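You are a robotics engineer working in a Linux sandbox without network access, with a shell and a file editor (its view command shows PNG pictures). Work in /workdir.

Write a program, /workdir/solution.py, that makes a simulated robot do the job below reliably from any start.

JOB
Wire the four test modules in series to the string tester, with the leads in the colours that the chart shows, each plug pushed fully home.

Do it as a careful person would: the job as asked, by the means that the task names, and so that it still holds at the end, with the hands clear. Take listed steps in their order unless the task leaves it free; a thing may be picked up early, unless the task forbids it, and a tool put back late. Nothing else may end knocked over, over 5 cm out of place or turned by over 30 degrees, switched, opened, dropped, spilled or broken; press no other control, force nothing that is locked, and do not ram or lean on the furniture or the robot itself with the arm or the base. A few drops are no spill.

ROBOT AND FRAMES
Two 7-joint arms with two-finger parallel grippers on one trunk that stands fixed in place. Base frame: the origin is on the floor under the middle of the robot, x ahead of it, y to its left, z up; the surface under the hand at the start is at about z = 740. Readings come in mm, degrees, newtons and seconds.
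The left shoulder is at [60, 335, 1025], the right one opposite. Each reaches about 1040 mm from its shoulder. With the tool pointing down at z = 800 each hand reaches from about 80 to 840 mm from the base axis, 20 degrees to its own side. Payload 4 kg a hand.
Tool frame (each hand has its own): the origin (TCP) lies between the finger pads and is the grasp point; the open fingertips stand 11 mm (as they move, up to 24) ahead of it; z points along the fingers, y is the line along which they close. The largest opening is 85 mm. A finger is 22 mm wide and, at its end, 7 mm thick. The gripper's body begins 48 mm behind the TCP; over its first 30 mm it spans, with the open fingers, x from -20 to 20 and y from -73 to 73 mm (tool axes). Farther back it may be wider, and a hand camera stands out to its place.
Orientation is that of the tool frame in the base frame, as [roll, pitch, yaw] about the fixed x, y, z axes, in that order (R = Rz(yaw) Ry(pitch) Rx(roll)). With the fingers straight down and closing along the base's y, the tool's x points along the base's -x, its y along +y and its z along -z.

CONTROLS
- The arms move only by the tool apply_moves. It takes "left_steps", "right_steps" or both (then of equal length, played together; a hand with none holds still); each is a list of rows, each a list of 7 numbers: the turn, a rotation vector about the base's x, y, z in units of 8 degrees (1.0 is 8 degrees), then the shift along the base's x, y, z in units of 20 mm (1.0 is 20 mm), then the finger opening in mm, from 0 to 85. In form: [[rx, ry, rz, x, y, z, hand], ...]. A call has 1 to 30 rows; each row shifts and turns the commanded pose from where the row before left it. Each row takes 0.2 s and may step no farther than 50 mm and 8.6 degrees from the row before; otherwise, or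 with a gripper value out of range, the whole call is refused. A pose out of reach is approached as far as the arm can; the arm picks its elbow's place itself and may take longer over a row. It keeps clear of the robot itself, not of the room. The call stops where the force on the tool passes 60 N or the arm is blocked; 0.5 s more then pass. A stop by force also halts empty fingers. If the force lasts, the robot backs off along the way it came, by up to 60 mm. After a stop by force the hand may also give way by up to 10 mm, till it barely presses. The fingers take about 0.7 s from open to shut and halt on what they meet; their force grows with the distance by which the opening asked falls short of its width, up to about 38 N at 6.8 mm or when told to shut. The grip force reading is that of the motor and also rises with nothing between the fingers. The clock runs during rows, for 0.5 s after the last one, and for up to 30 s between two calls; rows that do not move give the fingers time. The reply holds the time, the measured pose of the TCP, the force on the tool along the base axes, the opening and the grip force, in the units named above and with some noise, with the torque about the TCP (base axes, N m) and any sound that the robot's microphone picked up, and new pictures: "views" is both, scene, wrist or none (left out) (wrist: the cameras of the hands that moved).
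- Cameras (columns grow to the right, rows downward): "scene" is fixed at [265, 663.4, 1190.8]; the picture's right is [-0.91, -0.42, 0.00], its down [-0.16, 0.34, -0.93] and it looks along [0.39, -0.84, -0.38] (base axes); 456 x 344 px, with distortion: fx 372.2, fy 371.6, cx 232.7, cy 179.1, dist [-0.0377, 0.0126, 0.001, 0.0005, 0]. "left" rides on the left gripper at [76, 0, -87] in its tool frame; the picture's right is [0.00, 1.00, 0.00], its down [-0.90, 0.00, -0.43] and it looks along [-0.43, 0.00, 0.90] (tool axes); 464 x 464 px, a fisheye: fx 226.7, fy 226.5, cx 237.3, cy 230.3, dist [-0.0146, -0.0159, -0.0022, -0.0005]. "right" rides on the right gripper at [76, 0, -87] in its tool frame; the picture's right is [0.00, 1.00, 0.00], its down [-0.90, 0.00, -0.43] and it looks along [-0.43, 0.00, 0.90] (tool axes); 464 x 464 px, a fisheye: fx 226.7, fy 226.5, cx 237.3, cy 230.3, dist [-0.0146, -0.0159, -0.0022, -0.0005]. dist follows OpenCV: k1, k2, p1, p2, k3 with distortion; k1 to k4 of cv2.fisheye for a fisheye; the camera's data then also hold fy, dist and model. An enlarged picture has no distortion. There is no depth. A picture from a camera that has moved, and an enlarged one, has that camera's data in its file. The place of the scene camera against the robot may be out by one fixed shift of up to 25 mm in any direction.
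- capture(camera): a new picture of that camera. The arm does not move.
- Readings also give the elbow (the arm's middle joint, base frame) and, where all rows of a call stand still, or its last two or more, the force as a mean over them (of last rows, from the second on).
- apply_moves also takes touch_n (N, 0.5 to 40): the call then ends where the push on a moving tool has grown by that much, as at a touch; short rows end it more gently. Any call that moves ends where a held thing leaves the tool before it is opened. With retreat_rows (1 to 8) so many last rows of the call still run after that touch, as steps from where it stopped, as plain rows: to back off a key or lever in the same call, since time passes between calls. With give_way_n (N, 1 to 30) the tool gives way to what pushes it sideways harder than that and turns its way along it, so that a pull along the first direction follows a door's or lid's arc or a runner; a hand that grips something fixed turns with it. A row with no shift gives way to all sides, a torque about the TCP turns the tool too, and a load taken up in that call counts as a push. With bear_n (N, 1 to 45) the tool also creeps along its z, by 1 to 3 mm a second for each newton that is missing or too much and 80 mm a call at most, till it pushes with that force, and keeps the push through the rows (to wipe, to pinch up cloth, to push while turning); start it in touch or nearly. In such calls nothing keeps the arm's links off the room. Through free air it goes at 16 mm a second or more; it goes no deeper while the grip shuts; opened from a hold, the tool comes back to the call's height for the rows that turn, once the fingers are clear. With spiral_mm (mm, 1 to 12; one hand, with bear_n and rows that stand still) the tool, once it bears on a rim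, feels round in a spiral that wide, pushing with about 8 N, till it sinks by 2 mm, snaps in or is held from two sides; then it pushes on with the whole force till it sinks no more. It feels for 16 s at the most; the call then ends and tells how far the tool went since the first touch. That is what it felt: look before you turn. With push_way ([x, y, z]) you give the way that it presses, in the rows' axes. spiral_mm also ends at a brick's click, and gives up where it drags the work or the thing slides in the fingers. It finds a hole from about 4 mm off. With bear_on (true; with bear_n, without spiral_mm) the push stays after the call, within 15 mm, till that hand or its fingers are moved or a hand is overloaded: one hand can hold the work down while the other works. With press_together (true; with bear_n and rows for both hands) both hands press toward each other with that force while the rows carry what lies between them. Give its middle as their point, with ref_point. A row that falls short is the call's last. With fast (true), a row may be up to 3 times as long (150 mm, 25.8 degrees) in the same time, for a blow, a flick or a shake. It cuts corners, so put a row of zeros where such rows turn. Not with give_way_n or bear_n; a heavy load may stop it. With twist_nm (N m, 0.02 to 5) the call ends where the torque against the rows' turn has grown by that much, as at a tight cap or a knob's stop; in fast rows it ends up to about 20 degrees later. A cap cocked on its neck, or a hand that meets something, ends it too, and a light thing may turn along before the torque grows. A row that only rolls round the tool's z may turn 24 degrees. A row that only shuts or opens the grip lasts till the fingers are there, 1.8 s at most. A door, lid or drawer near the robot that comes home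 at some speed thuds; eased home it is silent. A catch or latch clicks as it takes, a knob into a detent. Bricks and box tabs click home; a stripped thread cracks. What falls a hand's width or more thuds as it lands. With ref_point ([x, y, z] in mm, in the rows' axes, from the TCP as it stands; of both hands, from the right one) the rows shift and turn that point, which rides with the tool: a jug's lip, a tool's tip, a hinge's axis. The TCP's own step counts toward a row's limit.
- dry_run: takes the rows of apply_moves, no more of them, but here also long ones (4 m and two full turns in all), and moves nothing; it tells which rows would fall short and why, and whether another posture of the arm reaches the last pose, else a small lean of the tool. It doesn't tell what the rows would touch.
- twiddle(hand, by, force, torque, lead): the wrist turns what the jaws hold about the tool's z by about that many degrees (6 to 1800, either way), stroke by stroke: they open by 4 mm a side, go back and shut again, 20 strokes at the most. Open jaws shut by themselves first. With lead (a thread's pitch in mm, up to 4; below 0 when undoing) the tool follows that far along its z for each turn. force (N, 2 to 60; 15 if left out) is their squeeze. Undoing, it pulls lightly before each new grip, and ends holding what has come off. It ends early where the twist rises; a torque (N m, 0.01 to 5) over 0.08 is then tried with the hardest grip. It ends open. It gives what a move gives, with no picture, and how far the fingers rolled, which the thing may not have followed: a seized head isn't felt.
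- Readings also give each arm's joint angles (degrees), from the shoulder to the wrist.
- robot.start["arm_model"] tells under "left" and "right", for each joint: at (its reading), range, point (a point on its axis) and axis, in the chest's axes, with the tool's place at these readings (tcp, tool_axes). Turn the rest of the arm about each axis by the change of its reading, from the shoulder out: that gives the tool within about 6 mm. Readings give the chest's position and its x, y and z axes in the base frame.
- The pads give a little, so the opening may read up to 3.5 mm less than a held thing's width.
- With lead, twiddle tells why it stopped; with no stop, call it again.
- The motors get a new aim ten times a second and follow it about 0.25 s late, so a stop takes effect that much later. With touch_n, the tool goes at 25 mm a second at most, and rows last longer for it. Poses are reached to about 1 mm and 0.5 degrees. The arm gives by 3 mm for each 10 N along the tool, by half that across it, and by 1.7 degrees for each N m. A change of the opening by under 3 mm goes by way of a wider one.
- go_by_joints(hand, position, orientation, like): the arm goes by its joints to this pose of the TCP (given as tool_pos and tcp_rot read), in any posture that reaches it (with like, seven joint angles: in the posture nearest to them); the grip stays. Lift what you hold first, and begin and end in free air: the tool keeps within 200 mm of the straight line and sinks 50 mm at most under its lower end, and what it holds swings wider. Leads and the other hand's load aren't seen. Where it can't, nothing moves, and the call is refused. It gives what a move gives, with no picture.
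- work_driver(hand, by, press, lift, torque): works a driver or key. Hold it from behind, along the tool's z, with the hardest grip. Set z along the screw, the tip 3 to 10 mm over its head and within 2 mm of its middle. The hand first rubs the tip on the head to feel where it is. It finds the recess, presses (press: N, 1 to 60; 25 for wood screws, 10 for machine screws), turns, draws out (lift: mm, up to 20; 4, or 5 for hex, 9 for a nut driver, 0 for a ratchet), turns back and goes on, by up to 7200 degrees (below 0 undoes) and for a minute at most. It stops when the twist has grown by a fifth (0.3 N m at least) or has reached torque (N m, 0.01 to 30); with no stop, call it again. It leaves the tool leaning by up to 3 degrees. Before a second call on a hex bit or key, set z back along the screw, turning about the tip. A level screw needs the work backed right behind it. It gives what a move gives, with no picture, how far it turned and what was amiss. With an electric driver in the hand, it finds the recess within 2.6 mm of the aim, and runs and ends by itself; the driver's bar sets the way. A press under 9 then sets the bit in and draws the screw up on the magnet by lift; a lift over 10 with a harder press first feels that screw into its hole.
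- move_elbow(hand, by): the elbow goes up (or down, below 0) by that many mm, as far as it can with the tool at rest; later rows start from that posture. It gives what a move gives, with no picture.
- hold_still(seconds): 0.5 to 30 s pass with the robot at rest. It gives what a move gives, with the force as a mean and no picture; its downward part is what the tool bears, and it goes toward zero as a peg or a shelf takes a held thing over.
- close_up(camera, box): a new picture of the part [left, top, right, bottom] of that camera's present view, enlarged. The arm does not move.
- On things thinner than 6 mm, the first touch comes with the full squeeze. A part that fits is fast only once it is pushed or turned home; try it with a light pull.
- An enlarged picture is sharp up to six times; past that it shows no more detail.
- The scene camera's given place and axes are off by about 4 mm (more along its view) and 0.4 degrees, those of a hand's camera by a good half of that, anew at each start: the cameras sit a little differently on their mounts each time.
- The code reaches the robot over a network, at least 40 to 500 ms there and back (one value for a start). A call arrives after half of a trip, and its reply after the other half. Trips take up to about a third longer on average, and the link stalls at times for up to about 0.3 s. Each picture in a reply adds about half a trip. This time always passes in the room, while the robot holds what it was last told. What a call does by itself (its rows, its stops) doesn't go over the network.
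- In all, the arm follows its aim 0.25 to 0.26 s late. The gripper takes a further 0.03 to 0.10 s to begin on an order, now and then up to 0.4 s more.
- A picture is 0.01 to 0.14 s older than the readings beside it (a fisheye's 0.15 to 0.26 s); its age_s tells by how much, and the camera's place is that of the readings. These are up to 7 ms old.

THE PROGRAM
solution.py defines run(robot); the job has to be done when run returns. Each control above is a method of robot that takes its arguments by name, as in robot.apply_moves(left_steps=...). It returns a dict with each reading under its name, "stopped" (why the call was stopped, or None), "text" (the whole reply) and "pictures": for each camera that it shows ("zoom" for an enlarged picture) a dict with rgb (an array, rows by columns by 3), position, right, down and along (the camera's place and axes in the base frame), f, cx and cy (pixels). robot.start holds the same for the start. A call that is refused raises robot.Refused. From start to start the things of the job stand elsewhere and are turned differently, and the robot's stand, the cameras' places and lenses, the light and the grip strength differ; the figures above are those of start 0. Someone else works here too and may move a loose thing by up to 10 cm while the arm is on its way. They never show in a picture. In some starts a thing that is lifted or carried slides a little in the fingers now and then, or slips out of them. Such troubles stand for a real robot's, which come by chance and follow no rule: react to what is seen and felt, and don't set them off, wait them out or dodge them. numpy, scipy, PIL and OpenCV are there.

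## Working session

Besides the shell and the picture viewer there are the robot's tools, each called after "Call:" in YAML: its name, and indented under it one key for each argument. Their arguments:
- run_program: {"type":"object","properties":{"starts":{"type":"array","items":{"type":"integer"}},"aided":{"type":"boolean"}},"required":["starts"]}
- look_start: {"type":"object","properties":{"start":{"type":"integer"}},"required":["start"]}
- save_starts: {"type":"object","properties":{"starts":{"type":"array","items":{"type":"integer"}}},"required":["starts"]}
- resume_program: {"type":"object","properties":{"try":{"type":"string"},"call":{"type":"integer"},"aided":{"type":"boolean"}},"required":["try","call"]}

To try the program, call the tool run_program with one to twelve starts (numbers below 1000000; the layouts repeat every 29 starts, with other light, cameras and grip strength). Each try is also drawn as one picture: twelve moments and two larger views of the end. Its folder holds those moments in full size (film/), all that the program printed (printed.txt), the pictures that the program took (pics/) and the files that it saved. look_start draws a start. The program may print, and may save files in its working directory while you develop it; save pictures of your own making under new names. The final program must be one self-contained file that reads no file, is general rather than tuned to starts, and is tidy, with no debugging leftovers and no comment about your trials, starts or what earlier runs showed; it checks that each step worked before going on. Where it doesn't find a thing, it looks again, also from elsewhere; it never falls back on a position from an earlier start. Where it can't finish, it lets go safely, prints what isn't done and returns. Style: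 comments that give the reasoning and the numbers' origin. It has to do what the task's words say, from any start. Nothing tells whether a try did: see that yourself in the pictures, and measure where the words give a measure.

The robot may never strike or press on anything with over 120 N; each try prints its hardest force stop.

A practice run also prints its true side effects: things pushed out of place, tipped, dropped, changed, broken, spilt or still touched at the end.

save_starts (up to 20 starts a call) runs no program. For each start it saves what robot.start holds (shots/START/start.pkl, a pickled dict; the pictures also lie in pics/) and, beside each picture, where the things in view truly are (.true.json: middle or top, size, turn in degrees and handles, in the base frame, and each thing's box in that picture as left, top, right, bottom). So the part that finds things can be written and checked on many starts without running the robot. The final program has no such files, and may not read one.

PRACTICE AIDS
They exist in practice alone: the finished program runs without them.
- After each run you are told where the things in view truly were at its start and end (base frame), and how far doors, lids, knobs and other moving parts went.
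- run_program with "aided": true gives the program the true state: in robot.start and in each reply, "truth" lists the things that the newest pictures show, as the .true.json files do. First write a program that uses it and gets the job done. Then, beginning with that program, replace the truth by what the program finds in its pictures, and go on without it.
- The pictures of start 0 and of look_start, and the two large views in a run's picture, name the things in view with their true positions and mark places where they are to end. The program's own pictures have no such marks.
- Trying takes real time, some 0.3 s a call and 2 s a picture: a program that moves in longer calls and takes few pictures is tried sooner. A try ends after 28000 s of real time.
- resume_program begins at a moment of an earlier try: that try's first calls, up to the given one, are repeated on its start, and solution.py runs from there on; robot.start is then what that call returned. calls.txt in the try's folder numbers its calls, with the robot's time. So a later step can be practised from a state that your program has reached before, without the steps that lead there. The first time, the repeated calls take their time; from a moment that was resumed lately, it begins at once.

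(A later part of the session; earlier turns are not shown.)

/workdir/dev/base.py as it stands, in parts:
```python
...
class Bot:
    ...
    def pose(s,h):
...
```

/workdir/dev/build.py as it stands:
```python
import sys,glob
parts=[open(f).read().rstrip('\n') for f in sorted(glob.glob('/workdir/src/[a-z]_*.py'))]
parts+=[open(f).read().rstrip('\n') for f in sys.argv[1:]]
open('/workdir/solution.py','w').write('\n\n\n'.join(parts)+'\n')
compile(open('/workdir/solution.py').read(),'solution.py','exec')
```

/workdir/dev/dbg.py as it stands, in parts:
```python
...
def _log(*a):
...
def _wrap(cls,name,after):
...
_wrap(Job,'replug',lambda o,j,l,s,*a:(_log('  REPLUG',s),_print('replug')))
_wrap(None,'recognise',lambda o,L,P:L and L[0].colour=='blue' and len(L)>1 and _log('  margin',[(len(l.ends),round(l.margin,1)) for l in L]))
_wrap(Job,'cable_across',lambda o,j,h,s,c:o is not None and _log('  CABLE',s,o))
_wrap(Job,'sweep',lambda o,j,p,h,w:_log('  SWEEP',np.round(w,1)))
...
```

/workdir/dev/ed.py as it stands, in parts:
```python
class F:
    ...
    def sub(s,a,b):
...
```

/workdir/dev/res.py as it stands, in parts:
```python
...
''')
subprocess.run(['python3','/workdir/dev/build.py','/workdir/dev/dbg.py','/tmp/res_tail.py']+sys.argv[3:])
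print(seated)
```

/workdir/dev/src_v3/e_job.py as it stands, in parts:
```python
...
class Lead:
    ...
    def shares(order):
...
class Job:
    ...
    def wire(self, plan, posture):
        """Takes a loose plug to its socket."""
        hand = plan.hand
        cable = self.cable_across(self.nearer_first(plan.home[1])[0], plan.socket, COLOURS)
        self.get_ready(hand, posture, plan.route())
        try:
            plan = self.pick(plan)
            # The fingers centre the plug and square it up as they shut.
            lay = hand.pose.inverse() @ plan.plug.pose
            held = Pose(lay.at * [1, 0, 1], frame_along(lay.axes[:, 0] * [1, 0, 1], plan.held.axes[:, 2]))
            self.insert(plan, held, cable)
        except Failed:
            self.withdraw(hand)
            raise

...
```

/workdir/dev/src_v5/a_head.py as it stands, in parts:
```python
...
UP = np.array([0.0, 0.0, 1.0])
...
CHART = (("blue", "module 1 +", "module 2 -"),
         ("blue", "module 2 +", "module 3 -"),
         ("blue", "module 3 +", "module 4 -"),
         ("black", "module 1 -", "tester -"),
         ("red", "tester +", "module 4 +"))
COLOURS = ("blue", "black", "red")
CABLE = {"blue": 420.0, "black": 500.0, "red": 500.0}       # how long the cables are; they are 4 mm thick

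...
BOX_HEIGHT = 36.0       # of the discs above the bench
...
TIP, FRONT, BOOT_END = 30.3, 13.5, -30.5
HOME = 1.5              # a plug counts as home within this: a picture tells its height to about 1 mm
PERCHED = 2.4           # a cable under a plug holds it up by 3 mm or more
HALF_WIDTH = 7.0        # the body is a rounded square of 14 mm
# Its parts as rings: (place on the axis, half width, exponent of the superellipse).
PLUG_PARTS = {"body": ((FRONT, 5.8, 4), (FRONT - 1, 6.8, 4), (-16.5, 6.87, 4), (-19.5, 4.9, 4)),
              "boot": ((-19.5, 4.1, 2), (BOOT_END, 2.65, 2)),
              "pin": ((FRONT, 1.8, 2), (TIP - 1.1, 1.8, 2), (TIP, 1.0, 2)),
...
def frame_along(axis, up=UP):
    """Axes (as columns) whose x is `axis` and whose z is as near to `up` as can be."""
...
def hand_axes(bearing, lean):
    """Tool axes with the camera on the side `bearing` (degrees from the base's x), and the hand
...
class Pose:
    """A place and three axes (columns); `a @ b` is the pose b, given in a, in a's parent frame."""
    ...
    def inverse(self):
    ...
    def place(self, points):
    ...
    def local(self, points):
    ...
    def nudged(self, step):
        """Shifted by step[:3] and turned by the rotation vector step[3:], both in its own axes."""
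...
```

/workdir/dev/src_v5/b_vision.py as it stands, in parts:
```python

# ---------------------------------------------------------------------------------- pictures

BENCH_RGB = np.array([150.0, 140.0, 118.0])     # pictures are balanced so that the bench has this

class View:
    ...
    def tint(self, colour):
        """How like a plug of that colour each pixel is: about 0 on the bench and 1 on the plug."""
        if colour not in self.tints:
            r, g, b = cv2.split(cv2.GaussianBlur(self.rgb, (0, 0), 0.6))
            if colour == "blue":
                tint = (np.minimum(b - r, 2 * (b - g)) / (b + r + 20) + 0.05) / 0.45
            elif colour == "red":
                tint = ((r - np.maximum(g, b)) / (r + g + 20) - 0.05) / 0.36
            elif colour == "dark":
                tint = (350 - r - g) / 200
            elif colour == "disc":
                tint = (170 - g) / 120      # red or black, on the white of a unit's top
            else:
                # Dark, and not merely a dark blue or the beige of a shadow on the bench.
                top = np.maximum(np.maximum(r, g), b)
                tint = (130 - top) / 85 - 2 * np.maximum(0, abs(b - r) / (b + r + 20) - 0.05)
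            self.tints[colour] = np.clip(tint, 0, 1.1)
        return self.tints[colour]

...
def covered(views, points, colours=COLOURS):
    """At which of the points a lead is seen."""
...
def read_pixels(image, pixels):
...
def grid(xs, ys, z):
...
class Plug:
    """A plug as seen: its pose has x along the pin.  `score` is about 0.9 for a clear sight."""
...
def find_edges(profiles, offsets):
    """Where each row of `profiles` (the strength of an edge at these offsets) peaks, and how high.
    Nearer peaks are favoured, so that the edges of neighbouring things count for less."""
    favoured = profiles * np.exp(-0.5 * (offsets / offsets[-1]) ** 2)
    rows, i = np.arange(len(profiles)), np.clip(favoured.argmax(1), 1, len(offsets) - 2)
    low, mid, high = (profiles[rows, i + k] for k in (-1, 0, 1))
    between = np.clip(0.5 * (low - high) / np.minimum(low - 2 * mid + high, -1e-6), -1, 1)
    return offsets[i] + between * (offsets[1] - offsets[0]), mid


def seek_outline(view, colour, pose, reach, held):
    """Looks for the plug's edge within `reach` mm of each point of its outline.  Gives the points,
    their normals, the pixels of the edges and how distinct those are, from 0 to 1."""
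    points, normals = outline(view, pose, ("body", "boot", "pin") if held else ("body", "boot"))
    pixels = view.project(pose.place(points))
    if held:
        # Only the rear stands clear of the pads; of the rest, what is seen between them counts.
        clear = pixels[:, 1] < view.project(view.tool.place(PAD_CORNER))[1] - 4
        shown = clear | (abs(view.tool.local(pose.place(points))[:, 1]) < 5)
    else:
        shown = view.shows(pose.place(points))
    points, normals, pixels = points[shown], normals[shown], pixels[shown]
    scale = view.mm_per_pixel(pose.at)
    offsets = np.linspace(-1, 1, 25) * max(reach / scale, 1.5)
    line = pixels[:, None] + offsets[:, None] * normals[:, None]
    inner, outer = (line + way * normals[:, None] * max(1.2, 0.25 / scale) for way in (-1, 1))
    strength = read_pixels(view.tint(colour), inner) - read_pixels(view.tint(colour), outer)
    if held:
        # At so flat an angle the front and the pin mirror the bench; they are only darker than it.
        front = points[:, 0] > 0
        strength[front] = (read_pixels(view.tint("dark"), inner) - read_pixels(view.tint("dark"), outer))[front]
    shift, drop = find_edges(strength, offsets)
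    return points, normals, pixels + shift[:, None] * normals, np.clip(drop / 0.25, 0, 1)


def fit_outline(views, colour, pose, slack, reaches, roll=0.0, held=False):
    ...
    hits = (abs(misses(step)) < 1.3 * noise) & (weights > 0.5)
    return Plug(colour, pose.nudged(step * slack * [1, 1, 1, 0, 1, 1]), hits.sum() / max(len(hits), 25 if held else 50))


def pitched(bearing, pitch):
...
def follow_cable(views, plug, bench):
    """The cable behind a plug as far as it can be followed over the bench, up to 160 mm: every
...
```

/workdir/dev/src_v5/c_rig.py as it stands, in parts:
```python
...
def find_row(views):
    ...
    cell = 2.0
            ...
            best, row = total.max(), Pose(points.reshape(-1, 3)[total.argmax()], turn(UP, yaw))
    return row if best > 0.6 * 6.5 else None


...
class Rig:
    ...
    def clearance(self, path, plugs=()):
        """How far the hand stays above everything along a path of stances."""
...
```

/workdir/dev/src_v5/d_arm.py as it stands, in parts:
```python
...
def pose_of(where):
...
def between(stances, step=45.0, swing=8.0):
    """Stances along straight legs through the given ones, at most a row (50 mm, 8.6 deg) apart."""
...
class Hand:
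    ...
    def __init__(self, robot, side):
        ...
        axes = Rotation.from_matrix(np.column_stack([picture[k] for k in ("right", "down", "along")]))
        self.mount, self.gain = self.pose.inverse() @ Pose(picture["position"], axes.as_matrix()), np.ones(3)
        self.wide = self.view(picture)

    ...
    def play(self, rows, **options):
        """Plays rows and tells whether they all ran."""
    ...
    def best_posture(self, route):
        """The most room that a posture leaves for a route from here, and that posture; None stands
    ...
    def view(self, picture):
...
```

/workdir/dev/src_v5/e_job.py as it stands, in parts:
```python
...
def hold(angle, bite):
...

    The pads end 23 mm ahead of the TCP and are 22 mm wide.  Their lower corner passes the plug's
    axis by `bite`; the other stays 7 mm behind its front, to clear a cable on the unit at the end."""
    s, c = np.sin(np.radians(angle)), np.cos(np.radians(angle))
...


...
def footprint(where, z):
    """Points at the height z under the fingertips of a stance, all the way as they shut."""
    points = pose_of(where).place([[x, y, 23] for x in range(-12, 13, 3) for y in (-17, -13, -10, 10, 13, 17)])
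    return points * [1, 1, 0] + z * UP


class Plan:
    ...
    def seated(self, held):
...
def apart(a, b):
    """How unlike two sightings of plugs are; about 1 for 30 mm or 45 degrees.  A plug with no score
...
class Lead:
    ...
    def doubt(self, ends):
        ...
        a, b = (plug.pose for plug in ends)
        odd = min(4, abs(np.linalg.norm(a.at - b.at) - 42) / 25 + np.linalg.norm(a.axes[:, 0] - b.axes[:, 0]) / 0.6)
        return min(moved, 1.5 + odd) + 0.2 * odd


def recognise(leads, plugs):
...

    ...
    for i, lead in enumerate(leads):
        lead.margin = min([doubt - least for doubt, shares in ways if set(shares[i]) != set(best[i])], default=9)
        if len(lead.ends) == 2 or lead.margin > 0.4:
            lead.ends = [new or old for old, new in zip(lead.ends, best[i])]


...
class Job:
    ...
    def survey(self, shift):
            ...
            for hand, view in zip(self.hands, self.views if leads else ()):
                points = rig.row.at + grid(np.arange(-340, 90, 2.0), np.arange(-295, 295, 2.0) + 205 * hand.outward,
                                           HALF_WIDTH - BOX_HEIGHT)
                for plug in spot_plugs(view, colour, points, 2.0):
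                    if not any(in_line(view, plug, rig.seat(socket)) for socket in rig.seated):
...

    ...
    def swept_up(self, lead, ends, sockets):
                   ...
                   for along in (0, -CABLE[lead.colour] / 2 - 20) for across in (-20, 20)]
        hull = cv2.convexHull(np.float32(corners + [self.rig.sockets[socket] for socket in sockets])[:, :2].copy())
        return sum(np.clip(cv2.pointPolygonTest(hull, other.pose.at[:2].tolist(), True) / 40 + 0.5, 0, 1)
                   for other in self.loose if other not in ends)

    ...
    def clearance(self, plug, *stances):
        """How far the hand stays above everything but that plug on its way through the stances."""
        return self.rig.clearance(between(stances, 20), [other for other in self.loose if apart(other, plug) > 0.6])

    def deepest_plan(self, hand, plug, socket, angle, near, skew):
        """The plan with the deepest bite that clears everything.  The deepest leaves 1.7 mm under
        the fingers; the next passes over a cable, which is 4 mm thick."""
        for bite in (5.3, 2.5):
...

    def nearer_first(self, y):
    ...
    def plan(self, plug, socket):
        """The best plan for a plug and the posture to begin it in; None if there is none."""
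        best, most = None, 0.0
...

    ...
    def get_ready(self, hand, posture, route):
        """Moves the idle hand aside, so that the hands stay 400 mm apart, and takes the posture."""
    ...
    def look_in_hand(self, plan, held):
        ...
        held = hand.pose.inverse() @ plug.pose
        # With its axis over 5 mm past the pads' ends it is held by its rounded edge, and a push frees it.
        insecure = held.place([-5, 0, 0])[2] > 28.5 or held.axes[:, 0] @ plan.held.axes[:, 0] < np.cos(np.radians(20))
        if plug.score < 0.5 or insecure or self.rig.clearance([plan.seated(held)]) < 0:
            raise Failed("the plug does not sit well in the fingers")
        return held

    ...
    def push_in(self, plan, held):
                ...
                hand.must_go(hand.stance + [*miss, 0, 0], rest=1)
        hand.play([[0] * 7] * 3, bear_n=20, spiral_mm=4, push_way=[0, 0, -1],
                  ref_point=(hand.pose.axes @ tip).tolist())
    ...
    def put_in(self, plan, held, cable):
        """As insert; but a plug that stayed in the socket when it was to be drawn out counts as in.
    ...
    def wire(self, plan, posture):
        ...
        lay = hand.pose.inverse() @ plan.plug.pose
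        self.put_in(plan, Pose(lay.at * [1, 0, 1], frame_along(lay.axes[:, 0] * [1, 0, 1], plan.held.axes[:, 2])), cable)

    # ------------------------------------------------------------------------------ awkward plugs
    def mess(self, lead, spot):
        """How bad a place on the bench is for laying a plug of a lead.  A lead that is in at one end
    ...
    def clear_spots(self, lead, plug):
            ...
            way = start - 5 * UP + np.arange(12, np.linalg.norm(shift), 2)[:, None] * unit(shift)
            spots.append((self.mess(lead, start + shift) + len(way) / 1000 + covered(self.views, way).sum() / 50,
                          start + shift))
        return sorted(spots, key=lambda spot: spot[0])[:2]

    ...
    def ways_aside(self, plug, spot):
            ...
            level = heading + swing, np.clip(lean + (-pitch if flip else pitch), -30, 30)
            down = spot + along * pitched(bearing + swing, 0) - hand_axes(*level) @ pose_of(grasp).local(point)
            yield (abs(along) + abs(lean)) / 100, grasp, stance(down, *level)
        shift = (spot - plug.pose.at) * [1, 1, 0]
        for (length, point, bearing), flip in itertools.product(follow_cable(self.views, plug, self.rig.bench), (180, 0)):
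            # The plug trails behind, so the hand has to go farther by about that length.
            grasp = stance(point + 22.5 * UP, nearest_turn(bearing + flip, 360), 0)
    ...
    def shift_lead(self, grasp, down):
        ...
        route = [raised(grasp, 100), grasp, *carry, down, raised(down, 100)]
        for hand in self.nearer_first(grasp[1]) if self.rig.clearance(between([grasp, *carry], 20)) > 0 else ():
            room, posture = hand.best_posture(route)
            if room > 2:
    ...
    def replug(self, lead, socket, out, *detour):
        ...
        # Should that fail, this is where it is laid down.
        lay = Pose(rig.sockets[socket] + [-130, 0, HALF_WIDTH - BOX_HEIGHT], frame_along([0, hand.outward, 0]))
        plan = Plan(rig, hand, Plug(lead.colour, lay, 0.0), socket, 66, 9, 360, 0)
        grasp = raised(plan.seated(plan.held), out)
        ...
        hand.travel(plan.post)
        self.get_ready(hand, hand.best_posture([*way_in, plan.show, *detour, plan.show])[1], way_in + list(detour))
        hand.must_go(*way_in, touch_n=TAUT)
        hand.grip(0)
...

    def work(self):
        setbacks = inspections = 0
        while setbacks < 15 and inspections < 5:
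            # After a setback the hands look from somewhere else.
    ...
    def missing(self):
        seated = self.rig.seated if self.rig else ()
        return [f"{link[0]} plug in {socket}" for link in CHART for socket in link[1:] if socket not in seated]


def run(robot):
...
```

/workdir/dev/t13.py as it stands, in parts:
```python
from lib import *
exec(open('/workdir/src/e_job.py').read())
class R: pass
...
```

```bash
cd /workdir/dev; cat > e40.py <<'EOF'
from ed import F
with F('src/a_head.py') as f:
    f.sub('''CABLE = {"blue": 420.0, "black": 500.0, "red": 500.0}       # how long the cables are; they are 4 mm thick''',
          '''CABLE = {"blue": 420.0, "black": 500.0, "red": 500.0}       # their lengths; a cable is 4 mm thick''')
    f.sub('''HOME = 1.5              # a plug counts as home within this: a picture tells its height to about 1 mm
PERCHED = 2.4           # a cable under a plug holds it up by 3 mm or more
HALF_WIDTH = 7.0        # the body is a rounded square of 14 mm
''','''HALF_WIDTH = 7.0        # the body is a rounded square of 14 mm
HOME = 1.5              # a plug counts as home within this: a picture tells its height to about 1 mm
PERCHED = 2.4           # a cable under a plug holds it up by 3 mm or more
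''')
with F('src/b_vision.py') as f:
    f.sub('''
# ---------------------------------------------------------------------------------- pictures
''','''# ---------------------------------------------------------------------------------- pictures
''')
    f.sub('''        front = points[:, 0] > 0
        strength[front] = (read_pixels(view.tint("dark"), inner) - read_pixels(view.tint("dark"), outer))[front]
''','''        front, dark = points[:, 0] > 0, view.tint("dark")
        strength[front] = (read_pixels(dark, inner) - read_pixels(dark, outer))[front]
''')
    f.sub('''    return Plug(colour, pose.nudged(step * slack * [1, 1, 1, 0, 1, 1]), hits.sum() / max(len(hits), 25 if held else 50))
''','''    score = hits.sum() / max(len(hits), 25 if held else 50)     # a few points in sight prove little
    return Plug(colour, pose.nudged(step * slack * [1, 1, 1, 0, 1, 1]), score)
''')
    f.sub('''        """How like a plug of that colour each pixel is: about 0 on the bench and 1 on the plug."""
''','''        """How like a plug of that colour each pixel is.  The figures scale each measure so that,
        in a balanced picture, it is about 0 on the bench and 1 on the plug."""
''')
    f.sub('''    between = np.clip(0.5 * (low - high) / np.minimum(low - 2 * mid + high, -1e-6), -1, 1)
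    return offsets[i] + between * (offsets[1] - offsets[0]), mid
''','''    vertex = np.clip(0.5 * (low - high) / np.minimum(low - 2 * mid + high, -1e-6), -1, 1)
    return offsets[i] + vertex * (offsets[1] - offsets[0]), mid
''')
with F('src/c_rig.py') as f:
    f.sub('''    return row if best > 0.6 * 6.5 else None
''','''    return row if best > 0.6 * 6.5 else None        # seven clear discs pin the row down
''')
with F('src/d_arm.py') as f:
    f.sub('''        self.mount, self.gain = self.pose.inverse() @ Pose(picture["position"], axes.as_matrix()), np.ones(3)
        self.wide''','''        self.mount = self.pose.inverse() @ Pose(picture["position"], axes.as_matrix())
        self.gain = np.ones(3)
        self.wide''')
with F('src/e_job.py') as f:
    f.sub('''    axis by `bite`; the other stays 7 mm behind its front, to clear a cable on the unit at the end."""''',
          '''    axis by `bite`; the other stays 7 mm behind its front, so that it clears a cable that lies on
    the unit when the plug is home."""''')
    f.sub('''    points = pose_of(where).place([[x, y, 23] for x in range(-12, 13, 3) for y in (-17, -13, -10, 10, 13, 17)])
    return points * [1, 1, 0] + z * UP
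''','''    tips = [[x, y, 23] for x in range(-12, 13, 3) for y in (-17, -13, -10, 10, 13, 17)]
    return pose_of(where).place(tips) * [1, 1, 0] + z * UP
''')
    f.sub('''    """Points at the height z under the fingertips of a stance, all the way as they shut."""''',
          '''    """Points at the height z under the fingertips of a stance, on their way from open to a plug."""''')
    f.sub('''        odd = min(4, abs(np.linalg.norm(a.at - b.at) - 42) / 25 + np.linalg.norm(a.axes[:, 0] - b.axes[:, 0]) / 0.6)
''','''        gap, splay = np.linalg.norm(a.at - b.at), np.linalg.norm(a.axes[:, 0] - b.axes[:, 0])
        odd = min(4, abs(gap - 42) / 25 + splay / 0.6)
''')
    f.sub('''        lead.margin = min([doubt - least for doubt, shares in ways if set(shares[i]) != set(best[i])], default=9)
        if len(lead.ends) == 2 or lead.margin > 0.4:
''','''        rivals = [doubt for doubt, shares in ways if set(shares[i]) != set(best[i])]
        if len(lead.ends) == 2 or min(rivals, default=np.inf) > least + 0.4:
''')
    f.sub('''                points = rig.row.at + grid(np.arange(-340, 90, 2.0), np.arange(-295, 295, 2.0) + 205 * hand.outward,
                                           HALF_WIDTH - BOX_HEIGHT)
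''','''                half = np.arange(-295, 295, 2.0) + 205 * hand.outward
                points = rig.row.at + grid(np.arange(-340, 90, 2.0), half, HALF_WIDTH - BOX_HEIGHT)
''')
    f.sub('''        hull = cv2.convexHull(np.float32(corners + [self.rig.sockets[socket] for socket in sockets])[:, :2].copy())
''','''        corners += [self.rig.sockets[socket] for socket in sockets]
        hull = cv2.convexHull(np.float32(corners)[:, :2].copy())
''')
    f.sub('''        return self.rig.clearance(between(stances, 20), [other for other in self.loose if apart(other, plug) > 0.6])
''','''        others = [other for other in self.loose if apart(other, plug) > 0.6]
        return self.rig.clearance(between(stances, 20), others)
''')
    f.sub('''        """The plan with the deepest bite that clears everything.  The deepest leaves 1.7 mm under
        the fingers; the next passes over a cable, which is 4 mm thick."""''',
'''        """The plan with the deeper of two bites that clears everything.  One leaves 1.7 mm under
        the fingers; the other passes over a cable, which is 4 mm thick."""''')
    f.sub('''        """The best plan for a plug and the posture to begin it in; None if there is none."""''',
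'''        """The best plan for a plug and the posture to begin it in; None if there is none.  The usual
        angle is varied by 12 degrees if a unit or another plug is in the hand's way."""''')
    f.sub('''        # With its axis over 5 mm past the pads' ends it is held by its rounded edge, and a push frees it.
        insecure = held.place([-5, 0, 0])[2] > 28.5 or held.axes[:, 0] @ plan.held.axes[:, 0] < np.cos(np.radians(20))
        if plug.score < 0.5 or insecure or self.rig.clearance([plan.seated(held)]) < 0:
''','''        # With its axis over 5 mm past the pads' ends it is held by its rounded edge, and a push frees it.
        shallow = held.place([-5, 0, 0])[2] > 28.5
        tipped = held.axes[:, 0] @ plan.held.axes[:, 0] < np.cos(np.radians(20))
        if plug.score < 0.5 or shallow or tipped or self.rig.clearance([plan.seated(held)]) < 0:
''')
    f.sub('''        self.put_in(plan, Pose(lay.at * [1, 0, 1], frame_along(lay.axes[:, 0] * [1, 0, 1], plan.held.axes[:, 2])), cable)
''','''        held = Pose(lay.at * [1, 0, 1], frame_along(lay.axes[:, 0] * [1, 0, 1], plan.held.axes[:, 2]))
        self.put_in(plan, held, cable)
''')
    f.sub('''            spots.append((self.mess(lead, start + shift) + len(way) / 1000 + covered(self.views, way).sum() / 50,
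                          start + shift))
''','''            trouble = len(way) / 1000 + covered(self.views, way).sum() / 50
            spots.append((self.mess(lead, start + shift) + trouble, start + shift))
''')
    f.sub('''            down = spot + along * pitched(bearing + swing, 0) - hand_axes(*level) @ pose_of(grasp).local(point)
''','''            gripped = spot + along * pitched(bearing + swing, 0)
            down = gripped - hand_axes(*level) @ pose_of(grasp).local(point)
''')
    f.sub('''        shift = (spot - plug.pose.at) * [1, 1, 0]
        for (length, point, bearing), flip in itertools.product(follow_cable(self.views, plug, self.rig.bench), (180, 0)):
''','''        shift, trail = (spot - plug.pose.at) * [1, 1, 0], follow_cable(self.views, plug, self.rig.bench)
        for (length, point, bearing), flip in itertools.product(trail, (180, 0)):
''')
    f.sub('''        for hand in self.nearer_first(grasp[1]) if self.rig.clearance(between([grasp, *carry], 20)) > 0 else ():
''','''        if self.rig.clearance(between([grasp, *carry], 20)) <= 0:
            return False
        for hand in self.nearer_first(grasp[1]):
''')
    f.sub('''        lay = Pose(rig.sockets[socket] + [-130, 0, HALF_WIDTH - BOX_HEIGHT], frame_along([0, hand.outward, 0]))
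        plan''','''        spot = rig.sockets[socket] + [-130, 0, HALF_WIDTH - BOX_HEIGHT]
        lay = Pose(spot, frame_along([0, hand.outward, 0]))
        # With no bench under the plug, the fingers can take a deeper bite.
        plan''')
    f.sub('''        self.get_ready(hand, hand.best_posture([*way_in, plan.show, *detour, plan.show])[1], way_in + list(detour))
''','''        route = [*way_in, plan.show, *detour, plan.show]
        self.get_ready(hand, hand.best_posture(route)[1], route)
''')
    f.sub('''        seated = self.rig.seated if self.rig else ()
        return [f"{link[0]} plug in {socket}" for link in CHART for socket in link[1:] if socket not in seated]
''','''        seated = self.rig.seated if self.rig else ()
        return [f"{colour} plug in {socket}" for colour, *sockets in CHART for socket in sockets
                if socket not in seated]
''')
    f.sub('''    def work(self):
''','''    def work(self):
        """Wires plug after plug, looking anew before each, until an inspection finds all ten home."""
''')
    f.sub('''        hand.play([[0] * 7] * 3, bear_n=20,''','''        # A pin snaps in well short of 20 N; the spiral covers what the pictures may be out by.
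        hand.play([[0] * 7] * 3, bear_n=20,''')
with F('dev/dbg.py') as f:
    f.sub('''_wrap(None,'recognise',lambda o,L,P:L and L[0].colour=='blue' and len(L)>1 and _log('  margin',[(len(l.ends),round(l.margin,1)) for l in L]))
''','')
EOF
python3 e40.py; cd ..; python3 dev/build.py dev/dbg.py; awk 'length>110{print FILENAME":"FNR": "length": "$0}' src/*.py; grep -h "push True" runs/024*/dbg.txt | head -5; ls runs | tail -12
```

```text
[ 37    78s    73r]   push True off [-0.22  0.12 -0.05] tilt [1.17 0.06] F [-0.9, -0.3, 0.5] w 13.8 SNAP
[ 55   116s   114r]   push True off [-0.3   0.4  -0.32] tilt [ 1.22 -0.21] F [0.8, -0.8, 0.3] w 15.4 SNAP
[ 77   166s   170r]   push True off [ 0.79 -0.04 -0.43] tilt [2.84 0.45] F [1.6, -0.1, 0.3] w 14.1 SNAP
[106   230s   267r]   push True off [-0.12  0.07 -0.44] tilt [ 1.24 -0.26] F [1.3, -0.4, 1.1] w 13.9 SNAP
[129   297s   352r]   push True off [-0.07 -0.02 -0.42] tilt [1.4 0.6] F [0.5, 0.4, 0.7] w 14.2 SNAP
023_start50
024_start31
024_start51
024_start52
024_start53
024_start54
024_start55
024_start56
024_start57
025_start53
026_start54
027_start54
```

```bash
cd /workdir; sed -i 's/# A pin snaps in well short of 20 N; the spiral covers what the pictures may be out by./# 20 N is enough for a pin to snap in; the spiral covers what the pictures may be out by./' src/e_job.py; python3 dev/build.py dev/dbg.py
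```

```text
(no output)
```

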